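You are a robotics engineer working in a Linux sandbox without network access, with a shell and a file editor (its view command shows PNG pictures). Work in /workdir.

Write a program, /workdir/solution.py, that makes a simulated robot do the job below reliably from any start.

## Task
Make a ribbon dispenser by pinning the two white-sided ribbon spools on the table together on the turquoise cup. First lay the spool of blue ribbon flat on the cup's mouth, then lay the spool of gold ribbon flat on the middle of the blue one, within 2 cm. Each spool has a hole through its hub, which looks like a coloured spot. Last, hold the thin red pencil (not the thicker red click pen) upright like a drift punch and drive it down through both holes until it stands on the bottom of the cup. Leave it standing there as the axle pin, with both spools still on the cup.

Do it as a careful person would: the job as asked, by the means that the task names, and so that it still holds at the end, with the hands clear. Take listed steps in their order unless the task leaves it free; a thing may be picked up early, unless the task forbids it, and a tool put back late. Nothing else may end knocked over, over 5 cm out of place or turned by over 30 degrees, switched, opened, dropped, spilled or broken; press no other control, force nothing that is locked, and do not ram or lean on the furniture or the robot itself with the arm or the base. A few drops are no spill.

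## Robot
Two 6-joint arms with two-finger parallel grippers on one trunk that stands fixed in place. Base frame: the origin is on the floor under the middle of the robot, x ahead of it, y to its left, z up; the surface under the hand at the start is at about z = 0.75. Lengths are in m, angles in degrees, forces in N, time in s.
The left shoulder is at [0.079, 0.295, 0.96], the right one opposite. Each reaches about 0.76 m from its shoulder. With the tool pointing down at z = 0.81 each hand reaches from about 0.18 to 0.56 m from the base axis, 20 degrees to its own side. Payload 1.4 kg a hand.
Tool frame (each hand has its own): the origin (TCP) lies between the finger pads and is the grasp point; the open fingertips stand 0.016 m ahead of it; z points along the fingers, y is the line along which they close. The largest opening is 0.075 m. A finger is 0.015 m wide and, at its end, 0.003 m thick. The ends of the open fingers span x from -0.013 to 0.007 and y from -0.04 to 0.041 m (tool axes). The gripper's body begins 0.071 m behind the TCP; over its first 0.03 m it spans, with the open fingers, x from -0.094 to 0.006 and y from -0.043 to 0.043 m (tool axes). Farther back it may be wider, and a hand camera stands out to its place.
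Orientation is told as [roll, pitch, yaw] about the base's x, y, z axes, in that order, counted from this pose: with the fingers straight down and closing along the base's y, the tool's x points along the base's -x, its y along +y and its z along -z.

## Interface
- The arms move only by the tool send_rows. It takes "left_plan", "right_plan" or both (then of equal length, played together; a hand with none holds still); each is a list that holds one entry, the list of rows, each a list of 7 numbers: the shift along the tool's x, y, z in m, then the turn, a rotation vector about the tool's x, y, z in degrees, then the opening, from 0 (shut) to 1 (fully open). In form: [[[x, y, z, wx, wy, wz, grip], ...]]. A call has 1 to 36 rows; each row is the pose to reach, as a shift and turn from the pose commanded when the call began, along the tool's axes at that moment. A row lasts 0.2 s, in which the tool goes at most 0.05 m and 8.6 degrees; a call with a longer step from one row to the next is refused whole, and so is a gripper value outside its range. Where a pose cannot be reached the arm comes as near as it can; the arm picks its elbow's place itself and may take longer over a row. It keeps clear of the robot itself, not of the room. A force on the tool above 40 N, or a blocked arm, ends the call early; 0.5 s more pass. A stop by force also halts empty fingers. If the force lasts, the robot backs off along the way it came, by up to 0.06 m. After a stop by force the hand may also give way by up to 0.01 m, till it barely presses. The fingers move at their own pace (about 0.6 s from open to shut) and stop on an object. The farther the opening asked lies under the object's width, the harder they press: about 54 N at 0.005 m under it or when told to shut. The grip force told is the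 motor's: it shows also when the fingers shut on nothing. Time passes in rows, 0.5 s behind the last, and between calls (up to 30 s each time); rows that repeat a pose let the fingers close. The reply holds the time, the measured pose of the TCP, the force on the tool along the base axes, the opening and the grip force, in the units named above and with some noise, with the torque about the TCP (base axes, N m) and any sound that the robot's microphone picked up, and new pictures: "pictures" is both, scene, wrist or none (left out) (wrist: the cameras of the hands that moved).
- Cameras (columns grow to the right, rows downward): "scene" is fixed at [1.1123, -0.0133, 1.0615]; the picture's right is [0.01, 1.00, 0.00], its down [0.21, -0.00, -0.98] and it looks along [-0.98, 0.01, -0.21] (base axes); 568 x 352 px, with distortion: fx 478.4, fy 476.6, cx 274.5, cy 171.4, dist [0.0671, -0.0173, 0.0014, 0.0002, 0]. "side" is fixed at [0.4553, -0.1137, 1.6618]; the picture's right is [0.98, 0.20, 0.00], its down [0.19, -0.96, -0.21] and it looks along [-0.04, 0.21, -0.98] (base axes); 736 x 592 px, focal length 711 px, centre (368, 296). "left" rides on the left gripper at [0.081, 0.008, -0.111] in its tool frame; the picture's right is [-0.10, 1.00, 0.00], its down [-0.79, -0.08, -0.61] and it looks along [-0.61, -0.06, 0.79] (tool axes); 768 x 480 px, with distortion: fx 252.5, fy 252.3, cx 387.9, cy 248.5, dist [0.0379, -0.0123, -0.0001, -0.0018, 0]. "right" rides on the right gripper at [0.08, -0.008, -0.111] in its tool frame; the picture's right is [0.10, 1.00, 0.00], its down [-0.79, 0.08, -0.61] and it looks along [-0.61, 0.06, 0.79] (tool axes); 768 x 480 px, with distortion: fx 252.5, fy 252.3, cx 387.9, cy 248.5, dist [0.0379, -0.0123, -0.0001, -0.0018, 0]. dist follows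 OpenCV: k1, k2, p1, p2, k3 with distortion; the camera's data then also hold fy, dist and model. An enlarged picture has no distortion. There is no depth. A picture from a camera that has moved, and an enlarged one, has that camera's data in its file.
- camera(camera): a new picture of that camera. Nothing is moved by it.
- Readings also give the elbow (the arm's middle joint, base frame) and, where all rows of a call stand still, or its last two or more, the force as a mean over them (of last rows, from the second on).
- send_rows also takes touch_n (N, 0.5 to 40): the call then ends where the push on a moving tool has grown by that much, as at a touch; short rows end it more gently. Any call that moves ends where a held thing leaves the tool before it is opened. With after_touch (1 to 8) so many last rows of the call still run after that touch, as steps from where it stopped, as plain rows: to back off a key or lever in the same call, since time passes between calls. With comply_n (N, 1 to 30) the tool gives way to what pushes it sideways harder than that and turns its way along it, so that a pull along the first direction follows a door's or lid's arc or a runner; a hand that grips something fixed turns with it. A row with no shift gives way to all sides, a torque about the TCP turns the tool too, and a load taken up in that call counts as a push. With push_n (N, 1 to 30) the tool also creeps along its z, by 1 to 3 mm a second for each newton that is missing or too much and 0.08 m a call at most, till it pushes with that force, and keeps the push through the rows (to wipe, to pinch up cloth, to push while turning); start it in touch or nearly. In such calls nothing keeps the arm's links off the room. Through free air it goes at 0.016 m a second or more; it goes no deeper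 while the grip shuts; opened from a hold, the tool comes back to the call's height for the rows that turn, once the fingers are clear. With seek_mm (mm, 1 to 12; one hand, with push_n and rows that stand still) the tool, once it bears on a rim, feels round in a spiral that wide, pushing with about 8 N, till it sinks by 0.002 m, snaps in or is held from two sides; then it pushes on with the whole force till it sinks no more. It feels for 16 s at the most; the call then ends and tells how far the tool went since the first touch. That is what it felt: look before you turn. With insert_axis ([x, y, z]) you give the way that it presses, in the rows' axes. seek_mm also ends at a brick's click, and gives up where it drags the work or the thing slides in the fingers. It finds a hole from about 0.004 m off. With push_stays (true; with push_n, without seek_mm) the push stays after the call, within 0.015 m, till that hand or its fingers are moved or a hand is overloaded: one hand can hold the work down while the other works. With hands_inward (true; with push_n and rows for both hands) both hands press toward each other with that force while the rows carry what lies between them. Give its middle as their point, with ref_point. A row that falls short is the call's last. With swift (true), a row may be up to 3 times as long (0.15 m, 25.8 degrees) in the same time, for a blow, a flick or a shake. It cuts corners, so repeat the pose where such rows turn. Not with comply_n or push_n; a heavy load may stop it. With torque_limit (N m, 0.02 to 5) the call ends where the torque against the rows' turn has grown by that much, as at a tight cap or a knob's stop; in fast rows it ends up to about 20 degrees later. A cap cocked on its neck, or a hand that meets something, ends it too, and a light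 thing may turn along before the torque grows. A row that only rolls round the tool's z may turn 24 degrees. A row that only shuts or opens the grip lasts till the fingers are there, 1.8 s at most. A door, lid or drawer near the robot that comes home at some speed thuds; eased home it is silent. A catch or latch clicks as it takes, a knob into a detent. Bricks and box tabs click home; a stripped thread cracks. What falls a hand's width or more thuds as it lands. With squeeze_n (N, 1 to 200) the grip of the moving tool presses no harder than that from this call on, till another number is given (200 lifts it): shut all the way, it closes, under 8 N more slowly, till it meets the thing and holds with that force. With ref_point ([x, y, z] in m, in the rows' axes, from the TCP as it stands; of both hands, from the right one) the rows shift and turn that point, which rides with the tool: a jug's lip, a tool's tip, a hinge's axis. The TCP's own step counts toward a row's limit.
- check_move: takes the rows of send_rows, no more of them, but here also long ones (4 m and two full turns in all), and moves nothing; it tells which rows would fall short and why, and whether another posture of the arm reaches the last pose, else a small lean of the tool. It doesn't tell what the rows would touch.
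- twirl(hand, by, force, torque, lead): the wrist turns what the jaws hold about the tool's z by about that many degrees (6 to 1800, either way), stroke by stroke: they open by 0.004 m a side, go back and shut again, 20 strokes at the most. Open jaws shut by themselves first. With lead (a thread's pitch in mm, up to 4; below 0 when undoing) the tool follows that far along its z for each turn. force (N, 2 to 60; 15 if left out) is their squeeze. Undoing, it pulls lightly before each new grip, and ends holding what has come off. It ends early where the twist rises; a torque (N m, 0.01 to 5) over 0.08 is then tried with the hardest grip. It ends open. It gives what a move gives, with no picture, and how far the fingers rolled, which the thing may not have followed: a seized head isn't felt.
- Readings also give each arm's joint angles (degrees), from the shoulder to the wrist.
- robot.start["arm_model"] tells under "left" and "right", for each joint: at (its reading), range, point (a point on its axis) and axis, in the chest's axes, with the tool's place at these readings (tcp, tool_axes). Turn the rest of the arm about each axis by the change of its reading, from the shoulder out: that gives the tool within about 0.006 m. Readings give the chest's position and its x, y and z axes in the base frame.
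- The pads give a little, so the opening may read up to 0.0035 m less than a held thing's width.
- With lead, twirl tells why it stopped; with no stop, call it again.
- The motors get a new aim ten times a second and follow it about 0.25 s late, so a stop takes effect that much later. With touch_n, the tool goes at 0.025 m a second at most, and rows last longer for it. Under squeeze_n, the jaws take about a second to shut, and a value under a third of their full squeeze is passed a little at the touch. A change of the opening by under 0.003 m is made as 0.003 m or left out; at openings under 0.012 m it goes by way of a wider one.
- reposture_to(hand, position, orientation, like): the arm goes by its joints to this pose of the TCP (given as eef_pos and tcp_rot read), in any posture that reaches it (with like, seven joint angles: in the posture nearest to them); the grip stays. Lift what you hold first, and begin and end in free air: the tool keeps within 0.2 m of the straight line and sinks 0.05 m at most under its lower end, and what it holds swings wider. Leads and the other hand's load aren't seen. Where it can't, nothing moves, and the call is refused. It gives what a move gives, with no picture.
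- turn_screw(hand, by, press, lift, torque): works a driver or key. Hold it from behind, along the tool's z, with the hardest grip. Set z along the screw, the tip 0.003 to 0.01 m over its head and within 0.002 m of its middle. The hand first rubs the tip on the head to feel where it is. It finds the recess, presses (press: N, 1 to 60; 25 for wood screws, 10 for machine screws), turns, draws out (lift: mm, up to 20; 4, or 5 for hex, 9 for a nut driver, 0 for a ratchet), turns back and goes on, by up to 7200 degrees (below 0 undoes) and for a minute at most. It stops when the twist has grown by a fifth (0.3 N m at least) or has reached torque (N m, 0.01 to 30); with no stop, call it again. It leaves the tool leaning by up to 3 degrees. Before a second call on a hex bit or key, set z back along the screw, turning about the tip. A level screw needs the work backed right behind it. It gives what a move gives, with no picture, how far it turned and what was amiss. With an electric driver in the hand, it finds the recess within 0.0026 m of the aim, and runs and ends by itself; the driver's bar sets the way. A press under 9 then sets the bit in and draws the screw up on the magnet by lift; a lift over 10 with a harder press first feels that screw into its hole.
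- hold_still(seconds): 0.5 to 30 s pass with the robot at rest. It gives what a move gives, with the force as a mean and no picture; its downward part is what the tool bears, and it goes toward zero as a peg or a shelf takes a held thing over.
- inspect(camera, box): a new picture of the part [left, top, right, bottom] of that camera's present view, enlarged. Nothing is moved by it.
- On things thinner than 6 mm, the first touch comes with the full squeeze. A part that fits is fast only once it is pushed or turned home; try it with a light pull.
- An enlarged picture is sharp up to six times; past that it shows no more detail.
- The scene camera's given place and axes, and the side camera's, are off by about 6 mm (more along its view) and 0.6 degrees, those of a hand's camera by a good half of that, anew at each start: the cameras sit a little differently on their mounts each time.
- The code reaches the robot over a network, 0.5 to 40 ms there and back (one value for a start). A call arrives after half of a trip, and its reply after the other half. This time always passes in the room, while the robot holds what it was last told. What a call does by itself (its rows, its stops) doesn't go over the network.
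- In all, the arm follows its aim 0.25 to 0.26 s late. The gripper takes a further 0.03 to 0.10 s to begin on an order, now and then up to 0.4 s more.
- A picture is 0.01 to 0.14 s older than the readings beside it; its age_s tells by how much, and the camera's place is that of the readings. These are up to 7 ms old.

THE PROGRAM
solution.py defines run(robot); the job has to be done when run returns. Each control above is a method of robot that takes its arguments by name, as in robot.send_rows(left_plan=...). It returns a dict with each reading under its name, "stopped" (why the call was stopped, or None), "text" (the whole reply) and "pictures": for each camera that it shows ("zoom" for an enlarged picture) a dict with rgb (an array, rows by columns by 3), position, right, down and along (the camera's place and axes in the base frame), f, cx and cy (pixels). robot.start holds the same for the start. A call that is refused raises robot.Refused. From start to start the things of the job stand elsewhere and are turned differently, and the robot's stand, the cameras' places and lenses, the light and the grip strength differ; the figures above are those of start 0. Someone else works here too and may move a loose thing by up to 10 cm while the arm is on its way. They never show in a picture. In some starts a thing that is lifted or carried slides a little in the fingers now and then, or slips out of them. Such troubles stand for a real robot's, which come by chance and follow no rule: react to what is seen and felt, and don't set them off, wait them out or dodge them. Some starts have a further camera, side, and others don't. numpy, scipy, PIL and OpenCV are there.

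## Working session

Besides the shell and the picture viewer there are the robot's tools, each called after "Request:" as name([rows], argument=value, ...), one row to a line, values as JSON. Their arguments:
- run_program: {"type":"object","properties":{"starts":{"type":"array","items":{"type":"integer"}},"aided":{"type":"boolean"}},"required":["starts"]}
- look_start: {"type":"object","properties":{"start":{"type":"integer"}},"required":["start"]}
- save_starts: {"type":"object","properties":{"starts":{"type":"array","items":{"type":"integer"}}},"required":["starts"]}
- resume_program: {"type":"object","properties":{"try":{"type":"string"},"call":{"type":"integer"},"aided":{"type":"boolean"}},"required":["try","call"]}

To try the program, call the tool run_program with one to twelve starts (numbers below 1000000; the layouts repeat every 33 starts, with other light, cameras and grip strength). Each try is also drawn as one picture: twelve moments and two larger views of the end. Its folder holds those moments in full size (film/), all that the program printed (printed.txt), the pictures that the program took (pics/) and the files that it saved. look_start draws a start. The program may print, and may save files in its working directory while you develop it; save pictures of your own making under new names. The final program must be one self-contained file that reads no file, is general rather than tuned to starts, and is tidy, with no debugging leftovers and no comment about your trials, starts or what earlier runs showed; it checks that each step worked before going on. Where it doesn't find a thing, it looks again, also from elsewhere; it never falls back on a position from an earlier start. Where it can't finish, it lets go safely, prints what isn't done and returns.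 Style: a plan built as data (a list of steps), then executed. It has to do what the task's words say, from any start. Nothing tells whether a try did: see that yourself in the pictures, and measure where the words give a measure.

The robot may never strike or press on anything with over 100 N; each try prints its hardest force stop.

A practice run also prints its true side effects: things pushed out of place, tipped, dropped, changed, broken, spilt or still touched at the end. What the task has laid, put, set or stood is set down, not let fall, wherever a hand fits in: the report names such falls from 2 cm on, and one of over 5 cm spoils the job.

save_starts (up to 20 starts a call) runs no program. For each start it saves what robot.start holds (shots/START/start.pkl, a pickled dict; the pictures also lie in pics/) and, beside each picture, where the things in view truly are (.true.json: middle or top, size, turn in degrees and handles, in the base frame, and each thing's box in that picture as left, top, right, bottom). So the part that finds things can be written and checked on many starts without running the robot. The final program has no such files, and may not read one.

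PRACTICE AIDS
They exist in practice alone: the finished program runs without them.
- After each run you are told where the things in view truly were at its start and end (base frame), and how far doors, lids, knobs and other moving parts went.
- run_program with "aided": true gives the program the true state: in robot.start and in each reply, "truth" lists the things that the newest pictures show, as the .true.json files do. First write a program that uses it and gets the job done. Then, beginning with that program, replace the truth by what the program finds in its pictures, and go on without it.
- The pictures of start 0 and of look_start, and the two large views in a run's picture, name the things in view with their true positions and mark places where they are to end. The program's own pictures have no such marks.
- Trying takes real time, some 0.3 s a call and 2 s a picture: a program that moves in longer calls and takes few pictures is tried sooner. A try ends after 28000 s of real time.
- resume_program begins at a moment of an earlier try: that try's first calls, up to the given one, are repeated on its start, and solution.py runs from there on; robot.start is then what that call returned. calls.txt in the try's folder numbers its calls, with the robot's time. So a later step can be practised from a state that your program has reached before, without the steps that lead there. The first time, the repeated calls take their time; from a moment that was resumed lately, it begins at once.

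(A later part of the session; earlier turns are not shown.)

Request:
run_program(starts=[13,33,34,35,36,37,38,39,40,41,42,44], aided=true)

```text
start 13: the program ran to its end; ended at 326 s after 206 calls; force stops 0; side effects: none; picture: runs/019_start13/film.png
truly, at the start (base frame, m): blue ribbon spool middle [0.467, 0.118, 0.768], turned 43.0 degrees; brush water cup middle [0.585, -0.099, 0.799], turned 57.0 degrees; gold ribbon spool middle [0.616, 0.103, 0.768], turned -92.0 degrees; pencil middle [0.501, -0.12, 0.76], turned -90.0 degrees; water cup top [0.585, -0.099, 0.76], turned 57.0 degrees; teal album cover middle [0.43, 0.342, 0.818], turned to -0.0 degrees (shut 0.0, open 150.0); wide lace tail middle [0.427, 0.434, 0.765], its own corners [[0.44, 0.395, 0.775], [0.379, 0.452, 0.754], [0.419, 0.48, 0.75], [0.465, 0.409, 0.775]], 88% lying open; round album tag middle [0.456, 0.379, 0.802], turned to 0.0 degrees (shut 0.0, open 150.0); winter mini album middle [0.466, 0.333, 0.821], turned -90.0 degrees; purple tasselled tag middle [0.46, 0.305, 0.832], turned -90.0 degrees; lilac vellum scrap middle [0.386, 0.293, 0.756], its own corners [[0.365, 0.313, 0.756], [0.379, 0.284, 0.756], [0.405, 0.267, 0.756], [0.394, 0.307, 0.756]], 100% lying open; thick yarn strands middle [0.511, 0.345, 0.848], turned to -0.0 degrees (shut 0.0, open 170.0); pocket album page middle [0.461, 0.3, 0.807], turned to 0.0 degrees (shut 0.0, open 120.0); silver yarn wrap middle [0.53, 0.339, 0.86], turned to 0.0 degrees (shut 0.0, open 170.0); upper yarn knot middle [0.54, 0.356, 0.86], turned to 0.0 degrees (shut 0.0, open 190.0); pale blue album page middle [0.494, 0.297, 0.813], turned to 0.0 degrees (shut 0.0, open 120.0)
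truly, at the end (base frame, m): blue ribbon spool middle [0.585, -0.099, 0.853], turned -10.0 degrees; brush water cup middle [0.585, -0.099, 0.799], turned 57.0 degrees; gold ribbon spool middle [0.585, -0.099, 0.877], turned -133.0 degrees; pencil middle [0.589, -0.103, 0.846], turned 125.0 degrees; water cup top [0.585, -0.099, 0.76], turned 57.0 degrees; teal album cover middle [0.43, 0.342, 0.818], turned to -0.0 degrees (shut 0.0, open 150.0); purple tasselled tag middle [0.46, 0.305, 0.832], turned -90.0 degrees; winter mini album middle [0.466, 0.333, 0.821], turned -90.0 degrees; thick yarn strands middle [0.511, 0.345, 0.848], turned to -0.0 degrees (shut 0.0, open 170.0); round album tag middle [0.456, 0.379, 0.802], turned to 0.0 degrees (shut 0.0, open 150.0); silver yarn wrap middle [0.53, 0.339, 0.86], turned to 0.0 degrees (shut 0.0, open 170.0); pocket album page middle [0.461, 0.3, 0.807], turned to 0.0 degrees (shut 0.0, open 120.0); upper yarn knot middle [0.54, 0.356, 0.86], turned to 0.0 degrees (shut 0.0, open 190.0); pale blue album page middle [0.494, 0.297, 0.813], turned to 0.0 degrees (shut 0.0, open 120.0); long yarn tassel middle [0.531, 0.333, 0.83], turned to -0.0 degrees (shut 0.0, open 190.0); lilac vellum scrap middle [0.386, 0.293, 0.756], its own corners [[0.365, 0.313, 0.756], [0.379, 0.284, 0.756], [0.405, 0.267, 0.756], [0.394, 0.307, 0.756]], 100% lying open
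truly, parts that move: teal album cover turns from 0 (shut) to 150 (open) degrees: -0 at the start, -0 to -0 on the way, -0 at the end; round album tag turns from 0 (shut) to 150 (open) degrees: 0 at the start, 0 to 0 on the way, 0 at the end; thick yarn strands turns from 0 (shut) to 170 (open) degrees: -0 at the start, -0 to -0 on the way, -0 at the end; pocket album page turns from 0 (shut) to 120 (open) degrees: 0 at the start, 0 to 0 on the way, 0 at the end; silver yarn wrap turns from 0 (shut) to 170 (open) degrees: 0 at the start, 0 to 0 on the way, 0 at the end; upper yarn knot turns from 0 (shut) to 190 (open) degrees: 0 at the start, 0 to 0 on the way, 0 at the end; pale blue album page turns from 0 (shut) to 120 (open) degrees: 0 at the start, 0 to 0 on the way, 0 at the end; long yarn tassel turns from 0 (shut) to 190 (open) degrees: -0 at the start, -0 to -0 on the way, -0 at the end
looking again for: blue

start 33: the program ran to its end; ended at 257 s after 168 calls; force stops 0; side effects: none; picture: runs/019_start33/film.png
truly, at the start (base frame, m): blue ribbon spool middle [0.416, 0.178, 0.768], turned 170.0 degrees; brush water cup middle [0.488, 0.023, 0.799], turned -161.0 degrees; gold ribbon spool middle [0.555, 0.146, 0.768], turned 3.0 degrees; pencil middle [0.501, -0.12, 0.76], turned -90.0 degrees; water cup top [0.488, 0.023, 0.76], turned -161.0 degrees; purple tasselled tag middle [0.46, 0.305, 0.832], turned -90.0 degrees; pocket album page middle [0.461, 0.3, 0.807], turned to 0.0 degrees (shut 0.0, open 120.0); teal album cover middle [0.43, 0.342, 0.818], turned to -0.0 degrees (shut 0.0, open 150.0); winter mini album middle [0.466, 0.333, 0.821], turned -90.0 degrees; lilac vellum scrap middle [0.386, 0.293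, 0.756], its own corners [[0.365, 0.313, 0.756], [0.379, 0.284, 0.756], [0.405, 0.267, 0.756], [0.394, 0.307, 0.756]], 100% lying open; blue album back cover middle [0.507, 0.268, 0.814], turned to 0.0 degrees (shut 0.0, open 120.0); pale blue album page middle [0.494, 0.297, 0.813], turned to 0.0 degrees (shut 0.0, open 120.0); thick yarn strands middle [0.511, 0.345, 0.848], turned to -0.0 degrees (shut 0.0, open 170.0); silver yarn wrap middle [0.53, 0.339, 0.86], turned to 0.0 degrees (shut 0.0, open 170.0); long yarn tassel middle [0.531, 0.333, 0.83], turned to -0.0 degrees (shut 0.0, open 190.0); round album tag middle [0.456, 0.379, 0.802], turned to 0.0 degrees (shut 0.0, open 150.0)
truly, at the end (base frame, m): blue ribbon spool middle [0.489, 0.022, 0.853], turned 140.0 degrees; brush water cup middle [0.488, 0.023, 0.799], turned -161.0 degrees; gold ribbon spool middle [0.49, 0.021, 0.877], turned -56.0 degrees; pencil middle [0.487, 0.025, 0.846], turned -54.0 degrees; water cup top [0.488, 0.023, 0.76], turned -161.0 degrees; teal album cover middle [0.43, 0.342, 0.818], turned to -0.0 degrees (shut 0.0, open 150.0); purple tasselled tag middle [0.46, 0.305, 0.832], turned -90.0 degrees; winter mini album middle [0.466, 0.333, 0.821], turned -90.0 degrees; thick yarn strands middle [0.511, 0.345, 0.848], turned to -0.0 degrees (shut 0.0, open 170.0); round album tag middle [0.456, 0.379, 0.802], turned to 0.0 degrees (shut 0.0, open 150.0); silver yarn wrap middle [0.53, 0.339, 0.86], turned to 0.0 degrees (shut 0.0, open 170.0); pocket album page middle [0.461, 0.3, 0.807], turned to 0.0 degrees (shut 0.0, open 120.0); upper yarn knot middle [0.54, 0.356, 0.86], turned to 0.0 degrees (shut 0.0, open 190.0); pale blue album page middle [0.494, 0.297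, 0.813], turned to 0.0 degrees (shut 0.0, open 120.0); long yarn tassel middle [0.531, 0.333, 0.83], turned to -0.0 degrees (shut 0.0, open 190.0); lilac vellum scrap middle [0.386, 0.293, 0.756], its own corners [[0.365, 0.313, 0.756], [0.379, 0.284, 0.756], [0.405, 0.267, 0.756], [0.394, 0.307, 0.756]], 100% lying open
truly, parts that move: pocket album page turns from 0 (shut) to 120 (open) degrees: 0 at the start, 0 to 0 on the way, 0 at the end; teal album cover turns from 0 (shut) to 150 (open) degrees: -0 at the start, -0 to -0 on the way, -0 at the end; blue album back cover turns from 0 (shut) to 120 (open) degrees: 0 at the start, 0 to 0 on the way, 0 at the end; pale blue album page turns from 0 (shut) to 120 (open) degrees: 0 at the start, 0 to 0 on the way, 0 at the end; thick yarn strands turns from 0 (shut) to 170 (open) degrees: -0 at the start, -0 to -0 on the way, -0 at the end; silver yarn wrap turns from 0 (shut) to 170 (open) degrees: 0 at the start, 0 to 0 on the way, 0 at the end; long yarn tassel turns from 0 (shut) to 190 (open) degrees: -0 at the start, -0 to -0 on the way, -0 at the end; round album tag turns from 0 (shut) to 150 (open) degrees: 0 at the start, 0 to 0 on the way, 0 at the end
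looking again for: pencil

start 34: the program ran to its end; ended at 280 s after 169 calls; force stops 0; side effects: none; picture: runs/019_start34/film.png
truly, at the start (base frame, m): blue ribbon spool middle [0.317, 0.105, 0.768], turned 75.0 degrees; brush water cup middle [0.52, -0.04, 0.799], turned -58.0 degrees; gold ribbon spool middle [0.558, 0.143, 0.768], turned 7.0 degrees; pencil middle [0.451, -0.12, 0.76], turned -90.0 degrees; water cup top [0.52, -0.04, 0.76], turned -58.0 degrees; purple tasselled tag middle [0.41, 0.305, 0.832], turned -90.0 degrees; pocket album page middle [0.411, 0.3, 0.807], turned to 0.0 degrees (shut 0.0, open 120.0); blue album back cover middle [0.457, 0.268, 0.814], turned to 0.0 degrees (shut 0.0, open 120.0); lilac vellum scrap middle [0.336, 0.293, 0.756], its own corners [[0.315, 0.313, 0.756], [0.329, 0.284, 0.756], [0.355, 0.267, 0.756], [0.344, 0.307, 0.756]], 100% lying open; winter mini album middle [0.416, 0.333, 0.821], turned -90.0 degrees; teal album cover middle [0.38, 0.342, 0.818], turned to -0.0 degrees (shut 0.0, open 150.0); pale blue album page middle [0.444, 0.297, 0.813], turned to 0.0 degrees (shut 0.0, open 120.0); thick yarn strands middle [0.461, 0.345, 0.848], turned to -0.0 degrees (shut 0.0, open 170.0); silver yarn wrap middle [0.48, 0.339, 0.86], turned to 0.0 degrees (shut 0.0, open 170.0); long yarn tassel middle [0.481, 0.333, 0.83], turned to -0.0 degrees (shut 0.0, open 190.0); navy powdered tag middle [0.485, -0.4, 0.751], turned 6.0 degrees
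truly, at the end (base frame, m): blue ribbon spool middle [0.519, -0.041, 0.853], turned 23.0 degrees; brush water cup middle [0.52, -0.04, 0.799], turned -58.0 degrees; gold ribbon spool middle [0.516, -0.04, 0.877], turned -107.0 degrees; pencil middle [0.521, -0.038, 0.846], turned -126.0 degrees; water cup top [0.52, -0.04, 0.76], turned -58.0 degrees; teal album cover middle [0.38, 0.342, 0.818], turned to -0.0 degrees (shut 0.0, open 150.0); thick yarn strands middle [0.461, 0.345, 0.848], turned to -0.0 degrees (shut 0.0, open 170.0); silver yarn wrap middle [0.48, 0.339, 0.86], turned to 0.0 degrees (shut 0.0, open 170.0); purple tasselled tag middle [0.41, 0.305, 0.832], turned -90.0 degrees; winter mini album middle [0.416, 0.333, 0.821], turned -90.0 degrees; upper yarn knot middle [0.49, 0.356, 0.86], turned to 0.0 degrees (shut 0.0, open 190.0); round album tag middle [0.406, 0.379, 0.802], turned to 0.0 degrees (shut 0.0, open 150.0); pocket album page middle [0.411, 0.3, 0.807], turned to 0.0 degrees (shut 0.0, open 120.0); long yarn tassel middle [0.481, 0.333, 0.83], turned to -0.0 degrees (shut 0.0, open 190.0); pale blue album page middle [0.444, 0.297, 0.813], turned to 0.0 degrees (shut 0.0, open 120.0); sheer ribbon end middle [0.509, 0.366, 0.835], its own corners [[0.508, 0.364, 0.856], [0.52, 0.371, 0.818], [0.509, 0.367, 0.815], [0.498, 0.362, 0.852]], 20% lying open
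truly, parts that move: pocket album page turns from 0 (shut) to 120 (open) degrees: 0 at the start, 0 to 0 on the way, 0 at the end; blue album back cover turns from 0 (shut) to 120 (open) degrees: 0 at the start, 0 to 0 on the way, 0 at the end; teal album cover turns from 0 (shut) to 150 (open) degrees: -0 at the start, -0 to -0 on the way, -0 at the end; pale blue album page turns from 0 (shut) to 120 (open) degrees: 0 at the start, 0 to 0 on the way, 0 at the end; thick yarn strands turns from 0 (shut) to 170 (open) degrees: -0 at the start, -0 to -0 on the way, -0 at the end; silver yarn wrap turns from 0 (shut) to 170 (open) degrees: 0 at the start, 0 to 0 on the way, 0 at the end; long yarn tassel turns from 0 (shut) to 190 (open) degrees: -0 at the start, -0 to -0 on the way, -0 at the end; upper yarn knot turns from 0 (shut) to 190 (open) degrees: 0 at the start, 0 to 0 on the way, 0 at the end
looking again for: gold

start 35: the program ran to its end; ended at 244 s after 172 calls; force stops 0; side effects: none; picture: runs/019_start35/film.png
truly, at the start (base frame, m): blue ribbon spool middle [0.354, 0.016, 0.768], turned 89.0 degrees; brush water cup middle [0.45, 0.0, 0.799], turned -90.0 degrees; gold ribbon spool middle [0.543, 0.125, 0.768], turned -146.0 degrees; pencil middle [0.451, -0.12, 0.76], turned -90.0 degrees; water cup top [0.45, 0.0, 0.76], turned -90.0 degrees; purple tasselled tag middle [0.41, 0.305, 0.832], turned -90.0 degrees; blue album back cover middle [0.457, 0.268, 0.814], turned to 0.0 degrees (shut 0.0, open 120.0); pocket album page middle [0.411, 0.3, 0.807], turned to 0.0 degrees (shut 0.0, open 120.0); winter mini album middle [0.416, 0.333, 0.821], turned -90.0 degrees; pale blue album page middle [0.444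, 0.297, 0.813], turned to 0.0 degrees (shut 0.0, open 120.0); teal album cover middle [0.38, 0.342, 0.818], turned to -0.0 degrees (shut 0.0, open 150.0); lilac vellum scrap middle [0.336, 0.293, 0.756], its own corners [[0.315, 0.313, 0.756], [0.329, 0.284, 0.756], [0.355, 0.267, 0.756], [0.344, 0.307, 0.756]], 100% lying open; thick yarn strands middle [0.461, 0.345, 0.848], turned to -0.0 degrees (shut 0.0, open 170.0); silver yarn wrap middle [0.48, 0.339, 0.86], turned to 0.0 degrees (shut 0.0, open 170.0); long yarn tassel middle [0.481, 0.333, 0.83], turned to -0.0 degrees (shut 0.0, open 190.0); upper yarn knot middle [0.49, 0.356, 0.86], turned to 0.0 degrees (shut 0.0, open 190.0)
truly, at the end (base frame, m): blue ribbon spool middle [0.452, -0.001, 0.853], turned 102.0 degrees; brush water cup middle [0.45, 0.0, 0.799], turned -90.0 degrees; gold ribbon spool middle [0.449, 0.002, 0.877], turned 161.0 degrees; pencil middle [0.451, -0.002, 0.846], turned 88.0 degrees; water cup top [0.45, 0.0, 0.76], turned -90.0 degrees; teal album cover middle [0.38, 0.342, 0.818], turned to -0.0 degrees (shut 0.0, open 150.0); thick yarn strands middle [0.461, 0.345, 0.848], turned to -0.0 degrees (shut 0.0, open 170.0); purple tasselled tag middle [0.41, 0.305, 0.832], turned -90.0 degrees; winter mini album middle [0.416, 0.333, 0.821], turned -90.0 degrees; silver yarn wrap middle [0.48, 0.339, 0.86], turned to 0.0 degrees (shut 0.0, open 170.0); upper yarn knot middle [0.49, 0.356, 0.86], turned to 0.0 degrees (shut 0.0, open 190.0); round album tag middle [0.406, 0.379, 0.802], turned to 0.0 degrees (shut 0.0, open 150.0); pocket album page middle [0.411, 0.3, 0.807], turned to 0.0 degrees (shut 0.0, open 120.0); pale blue album page middle [0.444, 0.297, 0.813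], turned to 0.0 degrees (shut 0.0, open 120.0); long yarn tassel middle [0.481, 0.333, 0.83], turned to -0.0 degrees (shut 0.0, open 190.0); sheer ribbon end middle [0.509, 0.366, 0.835], its own corners [[0.508, 0.364, 0.856], [0.52, 0.371, 0.818], [0.509, 0.367, 0.815], [0.498, 0.362, 0.852]], 20% lying open
truly, parts that move: blue album back cover turns from 0 (shut) to 120 (open) degrees: 0 at the start, 0 to 0 on the way, 0 at the end; pocket album page turns from 0 (shut) to 120 (open) degrees: 0 at the start, 0 to 0 on the way, 0 at the end; pale blue album page turns from 0 (shut) to 120 (open) degrees: 0 at the start, 0 to 0 on the way, 0 at the end; teal album cover turns from 0 (shut) to 150 (open) degrees: -0 at the start, -0 to -0 on the way, -0 at the end; thick yarn strands turns from 0 (shut) to 170 (open) degrees: -0 at the start, -0 to -0 on the way, -0 at the end; silver yarn wrap turns from 0 (shut) to 170 (open) degrees: 0 at the start, 0 to 0 on the way, 0 at the end; long yarn tassel turns from 0 (shut) to 190 (open) degrees: -0 at the start, -0 to -0 on the way, -0 at the end; upper yarn knot turns from 0 (shut) to 190 (open) degrees: 0 at the start, 0 to 0 on the way, 0 at the end

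start 36: the program ran to its end; ended at 274 s after 187 calls; force stops 0; side effects: none; picture: runs/019_start36/film.png
truly, at the start (base frame, m): blue ribbon spool middle [0.411, 0.061, 0.768], turned -100.0 degrees; brush water cup middle [0.45, -0.05, 0.799], turned -90.0 degrees; gold ribbon spool middle [0.655, -0.027, 0.768], turned -134.0 degrees; pencil middle [0.451, -0.17, 0.76], turned -90.0 degrees; water cup top [0.45, -0.05, 0.76], turned -90.0 degrees; purple tasselled tag middle [0.41, 0.255, 0.832], turned -90.0 degrees; pocket album page middle [0.411, 0.25, 0.807], turned to 0.0 degrees (shut 0.0, open 120.0); blue album back cover middle [0.457, 0.218, 0.814], turned to 0.0 degrees (shut 0.0, open 120.0); winter mini album middle [0.416, 0.283, 0.821], turned -90.0 degrees; teal album cover middle [0.379, 0.292, 0.818], turned to -0.0 degrees (shut 0.0, open 150.0); pale blue album page middle [0.444, 0.247, 0.813], turned to 0.0 degrees (shut 0.0, open 120.0); lilac vellum scrap middle [0.336, 0.243, 0.756], its own corners [[0.315, 0.263, 0.756], [0.329, 0.234, 0.756], [0.355, 0.217, 0.756], [0.344, 0.257, 0.756]], 100% lying open; thick yarn strands middle [0.461, 0.295, 0.848], turned to -0.0 degrees (shut 0.0, open 170.0); silver yarn wrap middle [0.48, 0.289, 0.86], turned to 0.0 degrees (shut 0.0, open 170.0); long yarn tassel middle [0.481, 0.283, 0.83], turned to -0.0 degrees (shut 0.0, open 190.0); upper yarn knot middle [0.49, 0.306, 0.86], turned to 0.0 degrees (shut 0.0, open 190.0)
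truly, at the end (base frame, m): blue ribbon spool middle [0.446, -0.048, 0.853], turned -153.0 degrees; brush water cup middle [0.45, -0.05, 0.799], turned -90.0 degrees; gold ribbon spool middle [0.447, -0.047, 0.877], turned -113.0 degrees; pencil middle [0.443, -0.049, 0.846], turned 12.0 degrees; water cup top [0.45, -0.05, 0.76], turned -90.0 degrees; teal album cover middle [0.379, 0.292, 0.818], turned to -0.0 degrees (shut 0.0, open 150.0); thick yarn strands middle [0.461, 0.295, 0.848], turned to -0.0 degrees (shut 0.0, open 170.0); silver yarn wrap middle [0.48, 0.289, 0.86], turned to 0.0 degrees (shut 0.0, open 170.0); upper yarn knot middle [0.49, 0.306, 0.86], turned to 0.0 degrees (shut 0.0, open 190.0); round album tag middle [0.406, 0.329, 0.802], turned to 0.0 degrees (shut 0.0, open 150.0); winter mini album middle [0.416, 0.283, 0.821], turned -90.0 degrees; purple tasselled tag middle [0.41, 0.255, 0.832], turned -90.0 degrees; pocket album page middle [0.411, 0.25, 0.807], turned to 0.0 degrees (shut 0.0, open 120.0); long yarn tassel middle [0.481, 0.283, 0.83], turned to -0.0 degrees (shut 0.0, open 190.0); pale blue album page middle [0.444, 0.247, 0.813], turned to 0.0 degrees (shut 0.0, open 120.0); sheer ribbon end middle [0.509, 0.316, 0.835], its own corners [[0.508, 0.314, 0.856], [0.52, 0.321, 0.818], [0.509, 0.317, 0.815], [0.498, 0.312, 0.852]], 20% lying open
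truly, parts that move: pocket album page turns from 0 (shut) to 120 (open) degrees: 0 at the start, 0 to 0 on the way, 0 at the end; blue album back cover turns from 0 (shut) to 120 (open) degrees: 0 at the start, 0 to 0 on the way, 0 at the end; teal album cover turns from 0 (shut) to 150 (open) degrees: -0 at the start, -0 to -0 on the way, -0 at the end; pale blue album page turns from 0 (shut) to 120 (open) degrees: 0 at the start, 0 to 0 on the way, 0 at the end; thick yarn strands turns from 0 (shut) to 170 (open) degrees: -0 at the start, -0 to -0 on the way, -0 at the end; silver yarn wrap turns from 0 (shut) to 170 (open) degrees: 0 at the start, 0 to 0 on the way, 0 at the end; long yarn tassel turns from 0 (shut) to 190 (open) degrees: -0 at the start, -0 to -0 on the way, -0 at the end; upper yarn knot turns from 0 (shut) to 190 (open) degrees: 0 at the start, 0 to 0 on the way, 0 at the end
stopped in row 5 (right hand): the held thing left the tool; the commanded pose is now the measured one
looking again for: pencil

start 37: the program ran to its end; ended at 314 s after 198 calls; force stops 0; side effects: none; picture: runs/019_start37/film.png
truly, at the start (base frame, m): blue ribbon spool middle [0.395, 0.171, 0.768], turned 102.0 degrees; brush water cup middle [0.467, 0.028, 0.799], turned -76.0 degrees; gold ribbon spool middle [0.61, 0.128, 0.768], turned 56.0 degrees; pencil middle [0.501, -0.12, 0.76], turned -90.0 degrees; water cup top [0.467, 0.028, 0.76], turned -76.0 degrees; purple tasselled tag middle [0.46, 0.305, 0.832], turned -90.0 degrees; pocket album page middle [0.461, 0.3, 0.807], turned to 0.0 degrees (shut 0.0, open 120.0); teal album cover middle [0.429, 0.342, 0.818], turned to -0.0 degrees (shut 0.0, open 150.0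); winter mini album middle [0.466, 0.333, 0.821], turned -90.0 degrees; blue album back cover middle [0.507, 0.268, 0.814], turned to 0.0 degrees (shut 0.0, open 120.0); lilac vellum scrap middle [0.386, 0.293, 0.756], its own corners [[0.365, 0.313, 0.756], [0.379, 0.284, 0.756], [0.405, 0.267, 0.756], [0.393, 0.307, 0.756]], 100% lying open; pale blue album page middle [0.494, 0.297, 0.813], turned to 0.0 degrees (shut 0.0, open 120.0); thick yarn strands middle [0.51, 0.345, 0.848], turned to -0.0 degrees (shut 0.0, open 170.0); silver yarn wrap middle [0.529, 0.339, 0.86], turned to 0.0 degrees (shut 0.0, open 170.0); long yarn tassel middle [0.531, 0.333, 0.83], turned to -0.0 degrees (shut 0.0, open 190.0); round album tag middle [0.456, 0.379, 0.802], turned to 0.0 degrees (shut 0.0, open 150.0)
truly, at the end (base frame, m): blue ribbon spool middle [0.466, 0.026, 0.853], turned 87.0 degrees; brush water cup middle [0.467, 0.028, 0.799], turned -76.0 degrees; gold ribbon spool middle [0.465, 0.026, 0.877], turned 39.0 degrees; pencil middle [0.462, 0.026, 0.846], turned 2.0 degrees; water cup top [0.467, 0.028, 0.76], turned -76.0 degrees; teal album cover middle [0.429, 0.342, 0.818], turned to -0.0 degrees (shut 0.0, open 150.0); purple tasselled tag middle [0.46, 0.305, 0.832], turned -90.0 degrees; winter mini album middle [0.466, 0.333, 0.821], turned -90.0 degrees; thick yarn strands middle [0.51, 0.345, 0.848], turned to -0.0 degrees (shut 0.0, open 170.0); round album tag middle [0.456, 0.379, 0.802], turned to 0.0 degrees (shut 0.0, open 150.0); silver yarn wrap middle [0.529, 0.339, 0.86], turned to 0.0 degrees (shut 0.0, open 170.0); pocket album page middle [0.461, 0.3, 0.807], turned to 0.0 degrees (shut 0.0, open 120.0); upper yarn knot middle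 [0.54, 0.356, 0.86], turned to 0.0 degrees (shut 0.0, open 190.0); pale blue album page middle [0.494, 0.297, 0.813], turned to 0.0 degrees (shut 0.0, open 120.0); long yarn tassel middle [0.531, 0.333, 0.83], turned to -0.0 degrees (shut 0.0, open 190.0); blue album back cover middle [0.507, 0.268, 0.814], turned to 0.0 degrees (shut 0.0, open 120.0)
truly, parts that move: pocket album page turns from 0 (shut) to 120 (open) degrees: 0 at the start, 0 to 0 on the way, 0 at the end; teal album cover turns from 0 (shut) to 150 (open) degrees: -0 at the start, -0 to -0 on the way, -0 at the end; blue album back cover turns from 0 (shut) to 120 (open) degrees: 0 at the start, 0 to 0 on the way, 0 at the end; pale blue album page turns from 0 (shut) to 120 (open) degrees: 0 at the start, 0 to 0 on the way, 0 at the end; thick yarn strands turns from 0 (shut) to 170 (open) degrees: -0 at the start, -0 to -0 on the way, -0 at the end; silver yarn wrap turns from 0 (shut) to 170 (open) degrees: 0 at the start, 0 to 0 on the way, 0 at the end; long yarn tassel turns from 0 (shut) to 190 (open) degrees: -0 at the start, -0 to -0 on the way, -0 at the end; round album tag turns from 0 (shut) to 150 (open) degrees: 0 at the start, 0 to 0 on the way, 0 at the end
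looking again for: gold
looking again for: gold
the gold is not where it should be

start 38: the program ran to its end; ended at 158 s after 69 calls; force stops 0; side effects: none; picture: runs/019_start38/film.png
truly, at the start (base frame, m): blue ribbon spool middle [0.43, 0.151, 0.768], turned -131.0 degrees; brush water cup middle [0.45, 0.0, 0.799], turned -90.0 degrees; gold ribbon spool middle [0.566, 0.031, 0.768], turned 90.0 degrees; pencil middle [0.451, -0.12, 0.76], turned -90.0 degrees; water cup top [0.45, 0.0, 0.76], turned -90.0 degrees; purple tasselled tag middle [0.41, 0.305, 0.832], turned -90.0 degrees; pocket album page middle [0.411, 0.3, 0.807], turned to 0.0 degrees (shut 0.0, open 120.0); teal album cover middle [0.38, 0.342, 0.818], turned to -0.0 degrees (shut 0.0, open 150.0); winter mini album middle [0.416, 0.333, 0.821], turned -90.0 degrees; blue album back cover middle [0.457, 0.268, 0.814], turned to 0.0 degrees (shut 0.0, open 120.0); pale blue album page middle [0.444, 0.297, 0.813], turned to 0.0 degrees (shut 0.0, open 120.0); lilac vellum scrap middle [0.336, 0.293, 0.756], its own corners [[0.315, 0.313, 0.756], [0.329, 0.284, 0.756], [0.355, 0.267, 0.756], [0.344, 0.307, 0.756]], 100% lying open; thick yarn strands middle [0.461, 0.345, 0.848], turned to -0.0 degrees (shut 0.0, open 170.0); silver yarn wrap middle [0.48, 0.339, 0.86], turned to 0.0 degrees (shut 0.0, open 170.0); long yarn tassel middle [0.481, 0.333, 0.83], turned to -0.0 degrees (shut 0.0, open 190.0); upper yarn knot middle [0.49, 0.356, 0.86], turned to 0.0 degrees (shut 0.0, open 190.0)
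truly, at the end (base frame, m): blue ribbon spool middle [0.43, 0.151, 0.768], turned -131.0 degrees; brush water cup middle [0.389, 0.052, 0.799], turned -92.0 degrees; gold ribbon spool middle [0.566, 0.031, 0.768], turned 90.0 degrees; pencil middle [0.451, -0.12, 0.76], turned -90.0 degrees; water cup top [0.389, 0.052, 0.76], turned -92.0 degrees; teal album cover middle [0.38, 0.342, 0.818], turned to -0.0 degrees (shut 0.0, open 150.0); thick yarn strands middle [0.461, 0.345, 0.848], turned to -0.0 degrees (shut 0.0, open 170.0); silver yarn wrap middle [0.48, 0.339, 0.86], turned to 0.0 degrees (shut 0.0, open 170.0); purple tasselled tag middle [0.41, 0.305, 0.832], turned -90.0 degrees; winter mini album middle [0.416, 0.333, 0.821], turned -90.0 degrees; upper yarn knot middle [0.49, 0.356, 0.86], turned to 0.0 degrees (shut 0.0, open 190.0); round album tag middle [0.406, 0.379, 0.802], turned to 0.0 degrees (shut 0.0, open 150.0); pocket album page middle [0.411, 0.3, 0.807], turned to 0.0 degrees (shut 0.0, open 120.0); long yarn tassel middle [0.481, 0.333, 0.83], turned to -0.0 degrees (shut 0.0, open 190.0); pale blue album page middle [0.444, 0.297, 0.813], turned to 0.0 degrees (shut 0.0, open 120.0); sheer ribbon end middle [0.509, 0.366, 0.835], its own corners [[0.508, 0.364, 0.856], [0.52, 0.371, 0.818], [0.509, 0.367, 0.815], [0.498, 0.362, 0.852]], 20% lying open
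truly, parts that move: pocket album page turns from 0 (shut) to 120 (open) degrees: 0 at the start, 0 to 0 on the way, 0 at the end; teal album cover turns from 0 (shut) to 150 (open) degrees: -0 at the start, -0 to -0 on the way, -0 at the end; blue album back cover turns from 0 (shut) to 120 (open) degrees: 0 at the start, 0 to 0 on the way, 0 at the end; pale blue album page turns from 0 (shut) to 120 (open) degrees: 0 at the start, 0 to 0 on the way, 0 at the end; thick yarn strands turns from 0 (shut) to 170 (open) degrees: -0 at the start, -0 to -0 on the way, -0 at the end; silver yarn wrap turns from 0 (shut) to 170 (open) degrees: 0 at the start, 0 to 0 on the way, 0 at the end; long yarn tassel turns from 0 (shut) to 190 (open) degrees: -0 at the start, -0 to -0 on the way, -0 at the end; upper yarn knot turns from 0 (shut) to 190 (open) degrees: 0 at the start, 0 to 0 on the way, 0 at the end
looking again for: blue
no hand has room to move the blue
no hand has room to move the blue
no hand has room to move the blue
no hand has room to move the blue
Not done: lay the blue spool on the cup
Not done: lay the gold spool on the blue one
Not done: drive the pencil down through both hubs

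start 39: the program ran to its end; ended at 288 s after 198 calls; force stops 0; side effects: none; picture: runs/019_start39/film.png
truly, at the start (base frame, m): blue ribbon spool middle [0.345, 0.09, 0.768], turned 150.0 degrees; brush water cup middle [0.413, -0.054, 0.799], turned 29.0 degrees; gold ribbon spool middle [0.554, 0.124, 0.768], turned 26.0 degrees; pencil middle [0.501, -0.12, 0.76], turned -90.0 degrees; water cup top [0.413, -0.054, 0.76], turned 29.0 degrees; purple tasselled tag middle [0.46, 0.305, 0.832], turned -90.0 degrees; pocket album page middle [0.461, 0.3, 0.807], turned to 0.0 degrees (shut 0.0, open 120.0); teal album cover middle [0.43, 0.342, 0.818], turned to -0.0 degrees (shut 0.0, open 150.0); winter mini album middle [0.466, 0.333, 0.821], turned -90.0 degrees; lilac vellum scrap middle [0.386, 0.293, 0.756], its own corners [[0.365, 0.313, 0.756], [0.379, 0.284, 0.756], [0.405, 0.267, 0.756], [0.394, 0.307, 0.756]], 100% lying open; blue album back cover middle [0.507, 0.268, 0.814], turned to 0.0 degrees (shut 0.0, open 120.0); pale blue album page middle [0.494, 0.297, 0.813], turned to 0.0 degrees (shut 0.0, open 120.0); thick yarn strands middle [0.511, 0.345, 0.848], turned to -0.0 degrees (shut 0.0, open 170.0); silver yarn wrap middle [0.53, 0.339, 0.86], turned to 0.0 degrees (shut 0.0, open 170.0); long yarn tassel middle [0.531, 0.333, 0.83], turned to -0.0 degrees (shut 0.0, open 190.0); round album tag middle [0.456, 0.379, 0.802], turned to 0.0 degrees (shut 0.0, open 150.0)
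truly, at the end (base frame, m): blue ribbon spool middle [0.411, -0.055, 0.853], turned 180.0 degrees; brush water cup middle [0.413, -0.054, 0.799], turned 29.0 degrees; gold ribbon spool middle [0.412, -0.057, 0.877], turned -41.0 degrees; pencil middle [0.411, -0.052, 0.846], turned -70.0 degrees; water cup top [0.413, -0.054, 0.76], turned 29.0 degrees; teal album cover middle [0.43, 0.342, 0.818], turned to -0.0 degrees (shut 0.0, open 150.0); purple tasselled tag middle [0.46, 0.305, 0.832], turned -90.0 degrees; winter mini album middle [0.466, 0.333, 0.821], turned -90.0 degrees; thick yarn strands middle [0.511, 0.345, 0.848], turned to -0.0 degrees (shut 0.0, open 170.0); round album tag middle [0.456, 0.379, 0.802], turned to 0.0 degrees (shut 0.0, open 150.0); silver yarn wrap middle [0.53, 0.339, 0.86], turned to 0.0 degrees (shut 0.0, open 170.0); pocket album page middle [0.461, 0.3, 0.807], turned to 0.0 degrees (shut 0.0, open 120.0); upper yarn knot middle [0.54, 0.356, 0.86], turned to 0.0 degrees (shut 0.0, open 190.0); pale blue album page middle [0.494, 0.297, 0.813], turned to 0.0 degrees (shut 0.0, open 120.0); long yarn tassel middle [0.531, 0.333, 0.83], turned to -0.0 degrees (shut 0.0, open 190.0); lilac vellum scrap middle [0.386, 0.293, 0.756], its own corners [[0.365, 0.313, 0.756], [0.379, 0.284, 0.756], [0.405, 0.267, 0.756], [0.394, 0.307, 0.756]], 100% lying open
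truly, parts that move: pocket album page turns from 0 (shut) to 120 (open) degrees: 0 at the start, 0 to 0 on the way, 0 at the end; teal album cover turns from 0 (shut) to 150 (open) degrees: -0 at the start, -0 to -0 on the way, -0 at the end; blue album back cover turns from 0 (shut) to 120 (open) degrees: 0 at the start, 0 to 0 on the way, 0 at the end; pale blue album page turns from 0 (shut) to 120 (open) degrees: 0 at the start, 0 to 0 on the way, 0 at the end; thick yarn strands turns from 0 (shut) to 170 (open) degrees: -0 at the start, -0 to -0 on the way, -0 at the end; silver yarn wrap turns from 0 (shut) to 170 (open) degrees: 0 at the start, 0 to 0 on the way, 0 at the end; long yarn tassel turns from 0 (shut) to 190 (open) degrees: -0 at the start, -0 to -0 on the way, -0 at the end; round album tag turns from 0 (shut) to 150 (open) degrees: 0 at the start, 0 to 0 on the way, 0 at the end
things about the blue are not as they were

start 40: the program ran to its end; ended at 240 s after 167 calls; force stops 0; side effects: none; picture: runs/019_start40/film.png
truly, at the start (base frame, m): blue ribbon spool middle [0.381, 0.024, 0.768], turned 8.0 degrees; brush water cup middle [0.479, -0.022, 0.799], turned -178.0 degrees; gold ribbon spool middle [0.591, 0.118, 0.768], turned 104.0 degrees; pencil middle [0.501, -0.17, 0.76], turned -90.0 degrees; water cup top [0.479, -0.022, 0.76], turned -178.0 degrees; purple tasselled tag middle [0.46, 0.255, 0.832], turned -90.0 degrees; pocket album page middle [0.461, 0.25, 0.807], turned to 0.0 degrees (shut 0.0, open 120.0); lilac vellum scrap middle [0.386, 0.243, 0.756], its own corners [[0.365, 0.263, 0.756], [0.379, 0.234, 0.756], [0.405, 0.217, 0.756], [0.394, 0.257, 0.756]], 100% lying open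; winter mini album middle [0.466, 0.283, 0.821], turned -90.0 degrees; blue album back cover middle [0.507, 0.218, 0.814], turned to 0.0 degrees (shut 0.0, open 120.0); teal album cover middle [0.429, 0.292, 0.818], turned to -0.0 degrees (shut 0.0, open 150.0); pale blue album page middle [0.494, 0.247, 0.813], turned to 0.0 degrees (shut 0.0, open 120.0); thick yarn strands middle [0.511, 0.295, 0.848], turned to -0.0 degrees (shut 0.0, open 170.0); silver yarn wrap middle [0.53, 0.289, 0.86], turned to 0.0 degrees (shut 0.0, open 170.0); long yarn tassel middle [0.531, 0.283, 0.83], turned to -0.0 degrees (shut 0.0, open 190.0); round album tag middle [0.456, 0.329, 0.802], turned to 0.0 degrees (shut 0.0, open 150.0)
truly, at the end (base frame, m): blue ribbon spool middle [0.479, -0.021, 0.853], turned 36.0 degrees; brush water cup middle [0.479, -0.022, 0.799], turned -178.0 degrees; gold ribbon spool middle [0.478, -0.022, 0.877], turned 40.0 degrees; pencil middle [0.482, -0.027, 0.846], turned 114.0 degrees; water cup top [0.479, -0.022, 0.76], turned -178.0 degrees; teal album cover middle [0.429, 0.292, 0.818], turned to -0.0 degrees (shut 0.0, open 150.0); round album tag middle [0.456, 0.329, 0.802], turned to 0.0 degrees (shut 0.0, open 150.0); winter mini album middle [0.466, 0.283, 0.821], turned -90.0 degrees; thick yarn strands middle [0.511, 0.295, 0.848], turned to -0.0 degrees (shut 0.0, open 170.0); purple tasselled tag middle [0.46, 0.255, 0.832], turned -90.0 degrees; silver yarn wrap middle [0.53, 0.289, 0.86], turned to 0.0 degrees (shut 0.0, open 170.0); upper yarn knot middle [0.54, 0.306, 0.86], turned to 0.0 degrees (shut 0.0, open 190.0); pocket album page middle [0.461, 0.25, 0.807], turned to 0.0 degrees (shut 0.0, open 120.0); wide lace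 tail middle [0.427, 0.384, 0.765], its own corners [[0.44, 0.345, 0.775], [0.379, 0.402, 0.754], [0.419, 0.43, 0.75], [0.465, 0.359, 0.775]], 88% lying open; pale blue album page middle [0.494, 0.247, 0.813], turned to 0.0 degrees (shut 0.0, open 120.0); long yarn tassel middle [0.531, 0.283, 0.83], turned to -0.0 degrees (shut 0.0, open 190.0)
truly, parts that move: pocket album page turns from 0 (shut) to 120 (open) degrees: 0 at the start, 0 to 0 on the way, 0 at the end; blue album back cover turns from 0 (shut) to 120 (open) degrees: 0 at the start, 0 to 0 on the way, 0 at the end; teal album cover turns from 0 (shut) to 150 (open) degrees: -0 at the start, -0 to -0 on the way, -0 at the end; pale blue album page turns from 0 (shut) to 120 (open) degrees: 0 at the start, 0 to 0 on the way, 0 at the end; thick yarn strands turns from 0 (shut) to 170 (open) degrees: -0 at the start, -0 to -0 on the way, -0 at the end; silver yarn wrap turns from 0 (shut) to 170 (open) degrees: 0 at the start, 0 to 0 on the way, 0 at the end; long yarn tassel turns from 0 (shut) to 190 (open) degrees: -0 at the start, -0 to -0 on the way, -0 at the end; round album tag turns from 0 (shut) to 150 (open) degrees: 0 at the start, 0 to 0 on the way, 0 at the end

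start 41: the program ran to its end; ended at 240 s after 167 calls; force stops 0; side effects: none; picture: runs/019_start41/film.png
truly, at the start (base frame, m): blue ribbon spool middle [0.369, 0.059, 0.768], turned -19.0 degrees; brush water cup middle [0.415, -0.038, 0.799], turned -90.0 degrees; gold ribbon spool middle [0.607, 0.028, 0.768], turned 91.0 degrees; pencil middle [0.501, -0.12, 0.76], turned -90.0 degrees; water cup top [0.415, -0.038, 0.76], turned -90.0 degrees; purple tasselled tag middle [0.46, 0.305, 0.832], turned -90.0 degrees; lilac vellum scrap middle [0.386, 0.293, 0.756], its own corners [[0.365, 0.313, 0.756], [0.379, 0.284, 0.756], [0.405, 0.267, 0.756], [0.394, 0.307, 0.756]], 100% lying open; pocket album page middle [0.461, 0.3, 0.807], turned to 0.0 degrees (shut 0.0, open 120.0); teal album cover middle [0.43, 0.342, 0.818], turned to -0.0 degrees (shut 0.0, open 150.0); winter mini album middle [0.466, 0.333, 0.821], turned -90.0 degrees; blue album back cover middle [0.507, 0.268, 0.814], turned to 0.0 degrees (shut 0.0, open 120.0); pale blue album page middle [0.494, 0.297, 0.813], turned to 0.0 degrees (shut 0.0, open 120.0); thick yarn strands middle [0.511, 0.345, 0.848], turned to -0.0 degrees (shut 0.0, open 170.0); silver yarn wrap middle [0.53, 0.339, 0.86], turned to 0.0 degrees (shut 0.0, open 170.0); round album tag middle [0.456, 0.379, 0.802], turned to 0.0 degrees (shut 0.0, open 150.0); long yarn tassel middle [0.531, 0.333, 0.83], turned to -0.0 degrees (shut 0.0, open 190.0)
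truly, at the end (base frame, m): blue ribbon spool middle [0.413, -0.039, 0.853], turned 12.0 degrees; brush water cup middle [0.415, -0.038, 0.799], turned -90.0 degrees; gold ribbon spool middle [0.413, -0.041, 0.877], turned 71.0 degrees; pencil middle [0.419, -0.038, 0.846], turned -168.0 degrees; water cup top [0.415, -0.038, 0.76], turned -90.0 degrees; teal album cover middle [0.43, 0.342, 0.818], turned to -0.0 degrees (shut 0.0, open 150.0); purple tasselled tag middle [0.46, 0.305, 0.832], turned -90.0 degrees; winter mini album middle [0.466, 0.333, 0.821], turned -90.0 degrees; thick yarn strands middle [0.511, 0.345, 0.848], turned to -0.0 degrees (shut 0.0, open 170.0); pocket album page middle [0.461, 0.3, 0.807], turned to 0.0 degrees (shut 0.0, open 120.0); silver yarn wrap middle [0.53, 0.339, 0.86], turned to 0.0 degrees (shut 0.0, open 170.0); round album tag middle [0.456, 0.379, 0.802], turned to 0.0 degrees (shut 0.0, open 150.0); upper yarn knot middle [0.54, 0.356, 0.86], turned to 0.0 degrees (shut 0.0, open 190.0); pale blue album page middle [0.494, 0.297, 0.813], turned to 0.0 degrees (shut 0.0, open 120.0); long yarn tassel middle [0.531, 0.333, 0.83], turned to -0.0 degrees (shut 0.0, open 190.0); blue album back cover middle [0.507, 0.268, 0.814], turned to 0.0 degrees (shut 0.0, open 120.0)
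truly, parts that move: pocket album page turns from 0 (shut) to 120 (open) degrees: 0 at the start, 0 to 0 on the way, 0 at the end; teal album cover turns from 0 (shut) to 150 (open) degrees: -0 at the start, -0 to -0 on the way, -0 at the end; blue album back cover turns from 0 (shut) to 120 (open) degrees: 0 at the start, 0 to 0 on the way, 0 at the end; pale blue album page turns from 0 (shut) to 120 (open) degrees: 0 at the start, 0 to 0 on the way, 0 at the end; thick yarn strands turns from 0 (shut) to 170 (open) degrees: -0 at the start, -0 to -0 on the way, -0 at the end; silver yarn wrap turns from 0 (shut) to 170 (open) degrees: 0 at the start, 0 to 0 on the way, 0 at the end; round album tag turns from 0 (shut) to 150 (open) degrees: 0 at the start, 0 to 0 on the way, 0 at the end; long yarn tassel turns from 0 (shut) to 190 (open) degrees: -0 at the start, -0 to -0 on the way, -0 at the end
looking again for: pencil

start 42: the program ran to its end; ended at 258 s after 184 calls; force stops 0; side effects: none; picture: runs/019_start42/film.png
truly, at the start (base frame, m): blue ribbon spool middle [0.381, 0.14, 0.768], turned 178.0 degrees; brush water cup middle [0.402, 0.038, 0.799], turned 127.0 degrees; gold ribbon spool middle [0.569, 0.192, 0.768], turned -164.0 degrees; pencil middle [0.501, -0.07, 0.76], turned -90.0 degrees; water cup top [0.402, 0.038, 0.76], turned 127.0 degrees; purple tasselled tag middle [0.46, 0.355, 0.832], turned -90.0 degrees; pocket album page middle [0.461, 0.35, 0.807], turned to 0.0 degrees (shut 0.0, open 120.0); blue album back cover middle [0.507, 0.318, 0.814], turned to 0.0 degrees (shut 0.0, open 120.0); winter mini album middle [0.466, 0.383, 0.821], turned -90.0 degrees; lilac vellum scrap middle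 [0.386, 0.343, 0.756], its own corners [[0.365, 0.363, 0.756], [0.379, 0.334, 0.756], [0.405, 0.317, 0.756], [0.393, 0.357, 0.756]], 100% lying open; teal album cover middle [0.429, 0.392, 0.818], turned to -0.0 degrees (shut 0.0, open 150.0); pale blue album page middle [0.494, 0.347, 0.813], turned to 0.0 degrees (shut 0.0, open 120.0); thick yarn strands middle [0.51, 0.395, 0.848], turned to -0.0 degrees (shut 0.0, open 170.0); silver yarn wrap middle [0.529, 0.389, 0.86], turned to 0.0 degrees (shut 0.0, open 170.0); long yarn tassel middle [0.531, 0.383, 0.83], turned to -0.0 degrees (shut 0.0, open 190.0); round album tag middle [0.456, 0.429, 0.802], turned to 0.0 degrees (shut 0.0, open 150.0)
truly, at the end (base frame, m): blue ribbon spool middle [0.4, 0.038, 0.853], turned -169.0 degrees; brush water cup middle [0.402, 0.038, 0.799], turned 127.0 degrees; gold ribbon spool middle [0.401, 0.038, 0.877], turned 136.0 degrees; pencil middle [0.407, 0.039, 0.846], turned -152.0 degrees; water cup top [0.402, 0.038, 0.76], turned 127.0 degrees; teal album cover middle [0.429, 0.392, 0.818], turned to -0.0 degrees (shut 0.0, open 150.0); purple tasselled tag middle [0.46, 0.355, 0.832], turned -90.0 degrees; winter mini album middle [0.466, 0.383, 0.821], turned -90.0 degrees; pocket album page middle [0.461, 0.35, 0.807], turned to 0.0 degrees (shut 0.0, open 120.0); thick yarn strands middle [0.51, 0.395, 0.848], turned to -0.0 degrees (shut 0.0, open 170.0); silver yarn wrap middle [0.529, 0.389, 0.86], turned to 0.0 degrees (shut 0.0, open 170.0); round album tag middle [0.456, 0.429, 0.802], turned to 0.0 degrees (shut 0.0, open 150.0); pale blue album page middle [0.494, 0.347, 0.813], turned to 0.0 degrees (shut 0.0, open 120.0); upper yarn knot middle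 [0.54, 0.406, 0.86], turned to 0.0 degrees (shut 0.0, open 190.0); blue album back cover middle [0.507, 0.318, 0.814], turned to 0.0 degrees (shut 0.0, open 120.0); long yarn tassel middle [0.531, 0.383, 0.83], turned to -0.0 degrees (shut 0.0, open 190.0)
truly, parts that move: pocket album page turns from 0 (shut) to 120 (open) degrees: 0 at the start, 0 to 0 on the way, 0 at the end; blue album back cover turns from 0 (shut) to 120 (open) degrees: 0 at the start, 0 to 0 on the way, 0 at the end; teal album cover turns from 0 (shut) to 150 (open) degrees: -0 at the start, -0 to -0 on the way, -0 at the end; pale blue album page turns from 0 (shut) to 120 (open) degrees: 0 at the start, 0 to 0 on the way, 0 at the end; thick yarn strands turns from 0 (shut) to 170 (open) degrees: -0 at the start, -0 to -0 on the way, -0 at the end; silver yarn wrap turns from 0 (shut) to 170 (open) degrees: 0 at the start, 0 to 0 on the way, 0 at the end; long yarn tassel turns from 0 (shut) to 190 (open) degrees: -0 at the start, -0 to -0 on the way, -0 at the end; round album tag turns from 0 (shut) to 150 (open) degrees: 0 at the start, 0 to 0 on the way, 0 at the end

start 44: the program ran to its end; ended at 325 s after 217 calls; force stops 0; side effects: none; picture: runs/019_start44/film.png
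truly, at the start (base frame, m): blue ribbon spool middle [0.43, 0.032, 0.768], turned 96.0 degrees; brush water cup middle [0.63, -0.11, 0.799], turned -57.0 degrees; gold ribbon spool middle [0.66, 0.017, 0.768], turned -137.0 degrees; pencil middle [0.551, -0.17, 0.76], turned -90.0 degrees; water cup top [0.63, -0.11, 0.76], turned -57.0 degrees; lilac vellum scrap middle [0.436, 0.243, 0.756], its own corners [[0.415, 0.263, 0.756], [0.429, 0.234, 0.756], [0.455, 0.217, 0.756], [0.444, 0.257, 0.756]], 100% lying open; purple tasselled tag middle [0.51, 0.255, 0.832], turned -90.0 degrees; pocket album page middle [0.511, 0.25, 0.807], turned to 0.0 degrees (shut 0.0, open 120.0); teal album cover middle [0.479, 0.292, 0.818], turned to -0.0 degrees (shut 0.0, open 150.0); winter mini album middle [0.516, 0.283, 0.821], turned -90.0 degrees; blue album back cover middle [0.557, 0.218, 0.814], turned to 0.0 degrees (shut 0.0, open 120.0); pale blue album page middle [0.544, 0.247, 0.813], turned to 0.0 degrees (shut 0.0, open 120.0); thick yarn strands middle [0.561, 0.295, 0.848], turned to -0.0 degrees (shut 0.0, open 170.0); round album tag middle [0.506, 0.329, 0.802], turned to 0.0 degrees (shut 0.0, open 150.0); silver yarn wrap middle [0.58, 0.289, 0.86], turned to 0.0 degrees (shut 0.0, open 170.0); long yarn tassel middle [0.581, 0.283, 0.83], turned to -0.0 degrees (shut 0.0, open 190.0)
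truly, at the end (base frame, m): blue ribbon spool middle [0.628, -0.111, 0.853], turned 95.0 degrees; brush water cup middle [0.63, -0.11, 0.799], turned -57.0 degrees; gold ribbon spool middle [0.627, -0.112, 0.877], turned -127.0 degrees; pencil middle [0.628, -0.116, 0.846], turned 86.0 degrees; water cup top [0.63, -0.11, 0.76], turned -57.0 degrees; teal album cover middle [0.479, 0.292, 0.818], turned to -0.0 degrees (shut 0.0, open 150.0); round album tag middle [0.506, 0.329, 0.802], turned to 0.0 degrees (shut 0.0, open 150.0); winter mini album middle [0.516, 0.283, 0.821], turned -90.0 degrees; purple tasselled tag middle [0.51, 0.255, 0.832], turned -90.0 degrees; wide lace tail middle [0.477, 0.384, 0.765], its own corners [[0.49, 0.345, 0.775], [0.429, 0.402, 0.754], [0.469, 0.43, 0.75], [0.515, 0.359, 0.775]], 88% lying open; thick yarn strands middle [0.561, 0.295, 0.848], turned to -0.0 degrees (shut 0.0, open 170.0); pocket album page middle [0.511, 0.25, 0.807], turned to 0.0 degrees (shut 0.0, open 120.0); lilac vellum scrap middle [0.436, 0.243, 0.756], its own corners [[0.415, 0.263, 0.756], [0.429, 0.234, 0.756], [0.455, 0.217, 0.756], [0.444, 0.257, 0.756]], 100% lying open; silver yarn wrap middle [0.58, 0.289, 0.86], turned to 0.0 degrees (shut 0.0, open 170.0); upper yarn knot middle [0.59, 0.306, 0.86], turned to 0.0 degrees (shut 0.0, open 190.0); pale blue album page middle [0.544, 0.247, 0.813], turned to 0.0 degrees (shut 0.0, open 120.0)
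truly, parts that move: pocket album page turns from 0 (shut) to 120 (open) degrees: 0 at the start, 0 to 0 on the way, 0 at the end; teal album cover turns from 0 (shut) to 150 (open) degrees: -0 at the start, -0 to -0 on the way, -0 at the end; blue album back cover turns from 0 (shut) to 120 (open) degrees: 0 at the start, 0 to 0 on the way, 0 at the end; pale blue album page turns from 0 (shut) to 120 (open) degrees: 0 at the start, 0 to 0 on the way, 0 at the end; thick yarn strands turns from 0 (shut) to 170 (open) degrees: -0 at the start, -0 to -0 on the way, -0 at the end; round album tag turns from 0 (shut) to 150 (open) degrees: 0 at the start, 0 to 0 on the way, 0 at the end; silver yarn wrap turns from 0 (shut) to 170 (open) degrees: 0 at the start, 0 to 0 on the way, 0 at the end; long yarn tassel turns from 0 (shut) to 190 (open) degrees: -0 at the start, -0 to -0 on the way, -0 at the end
```

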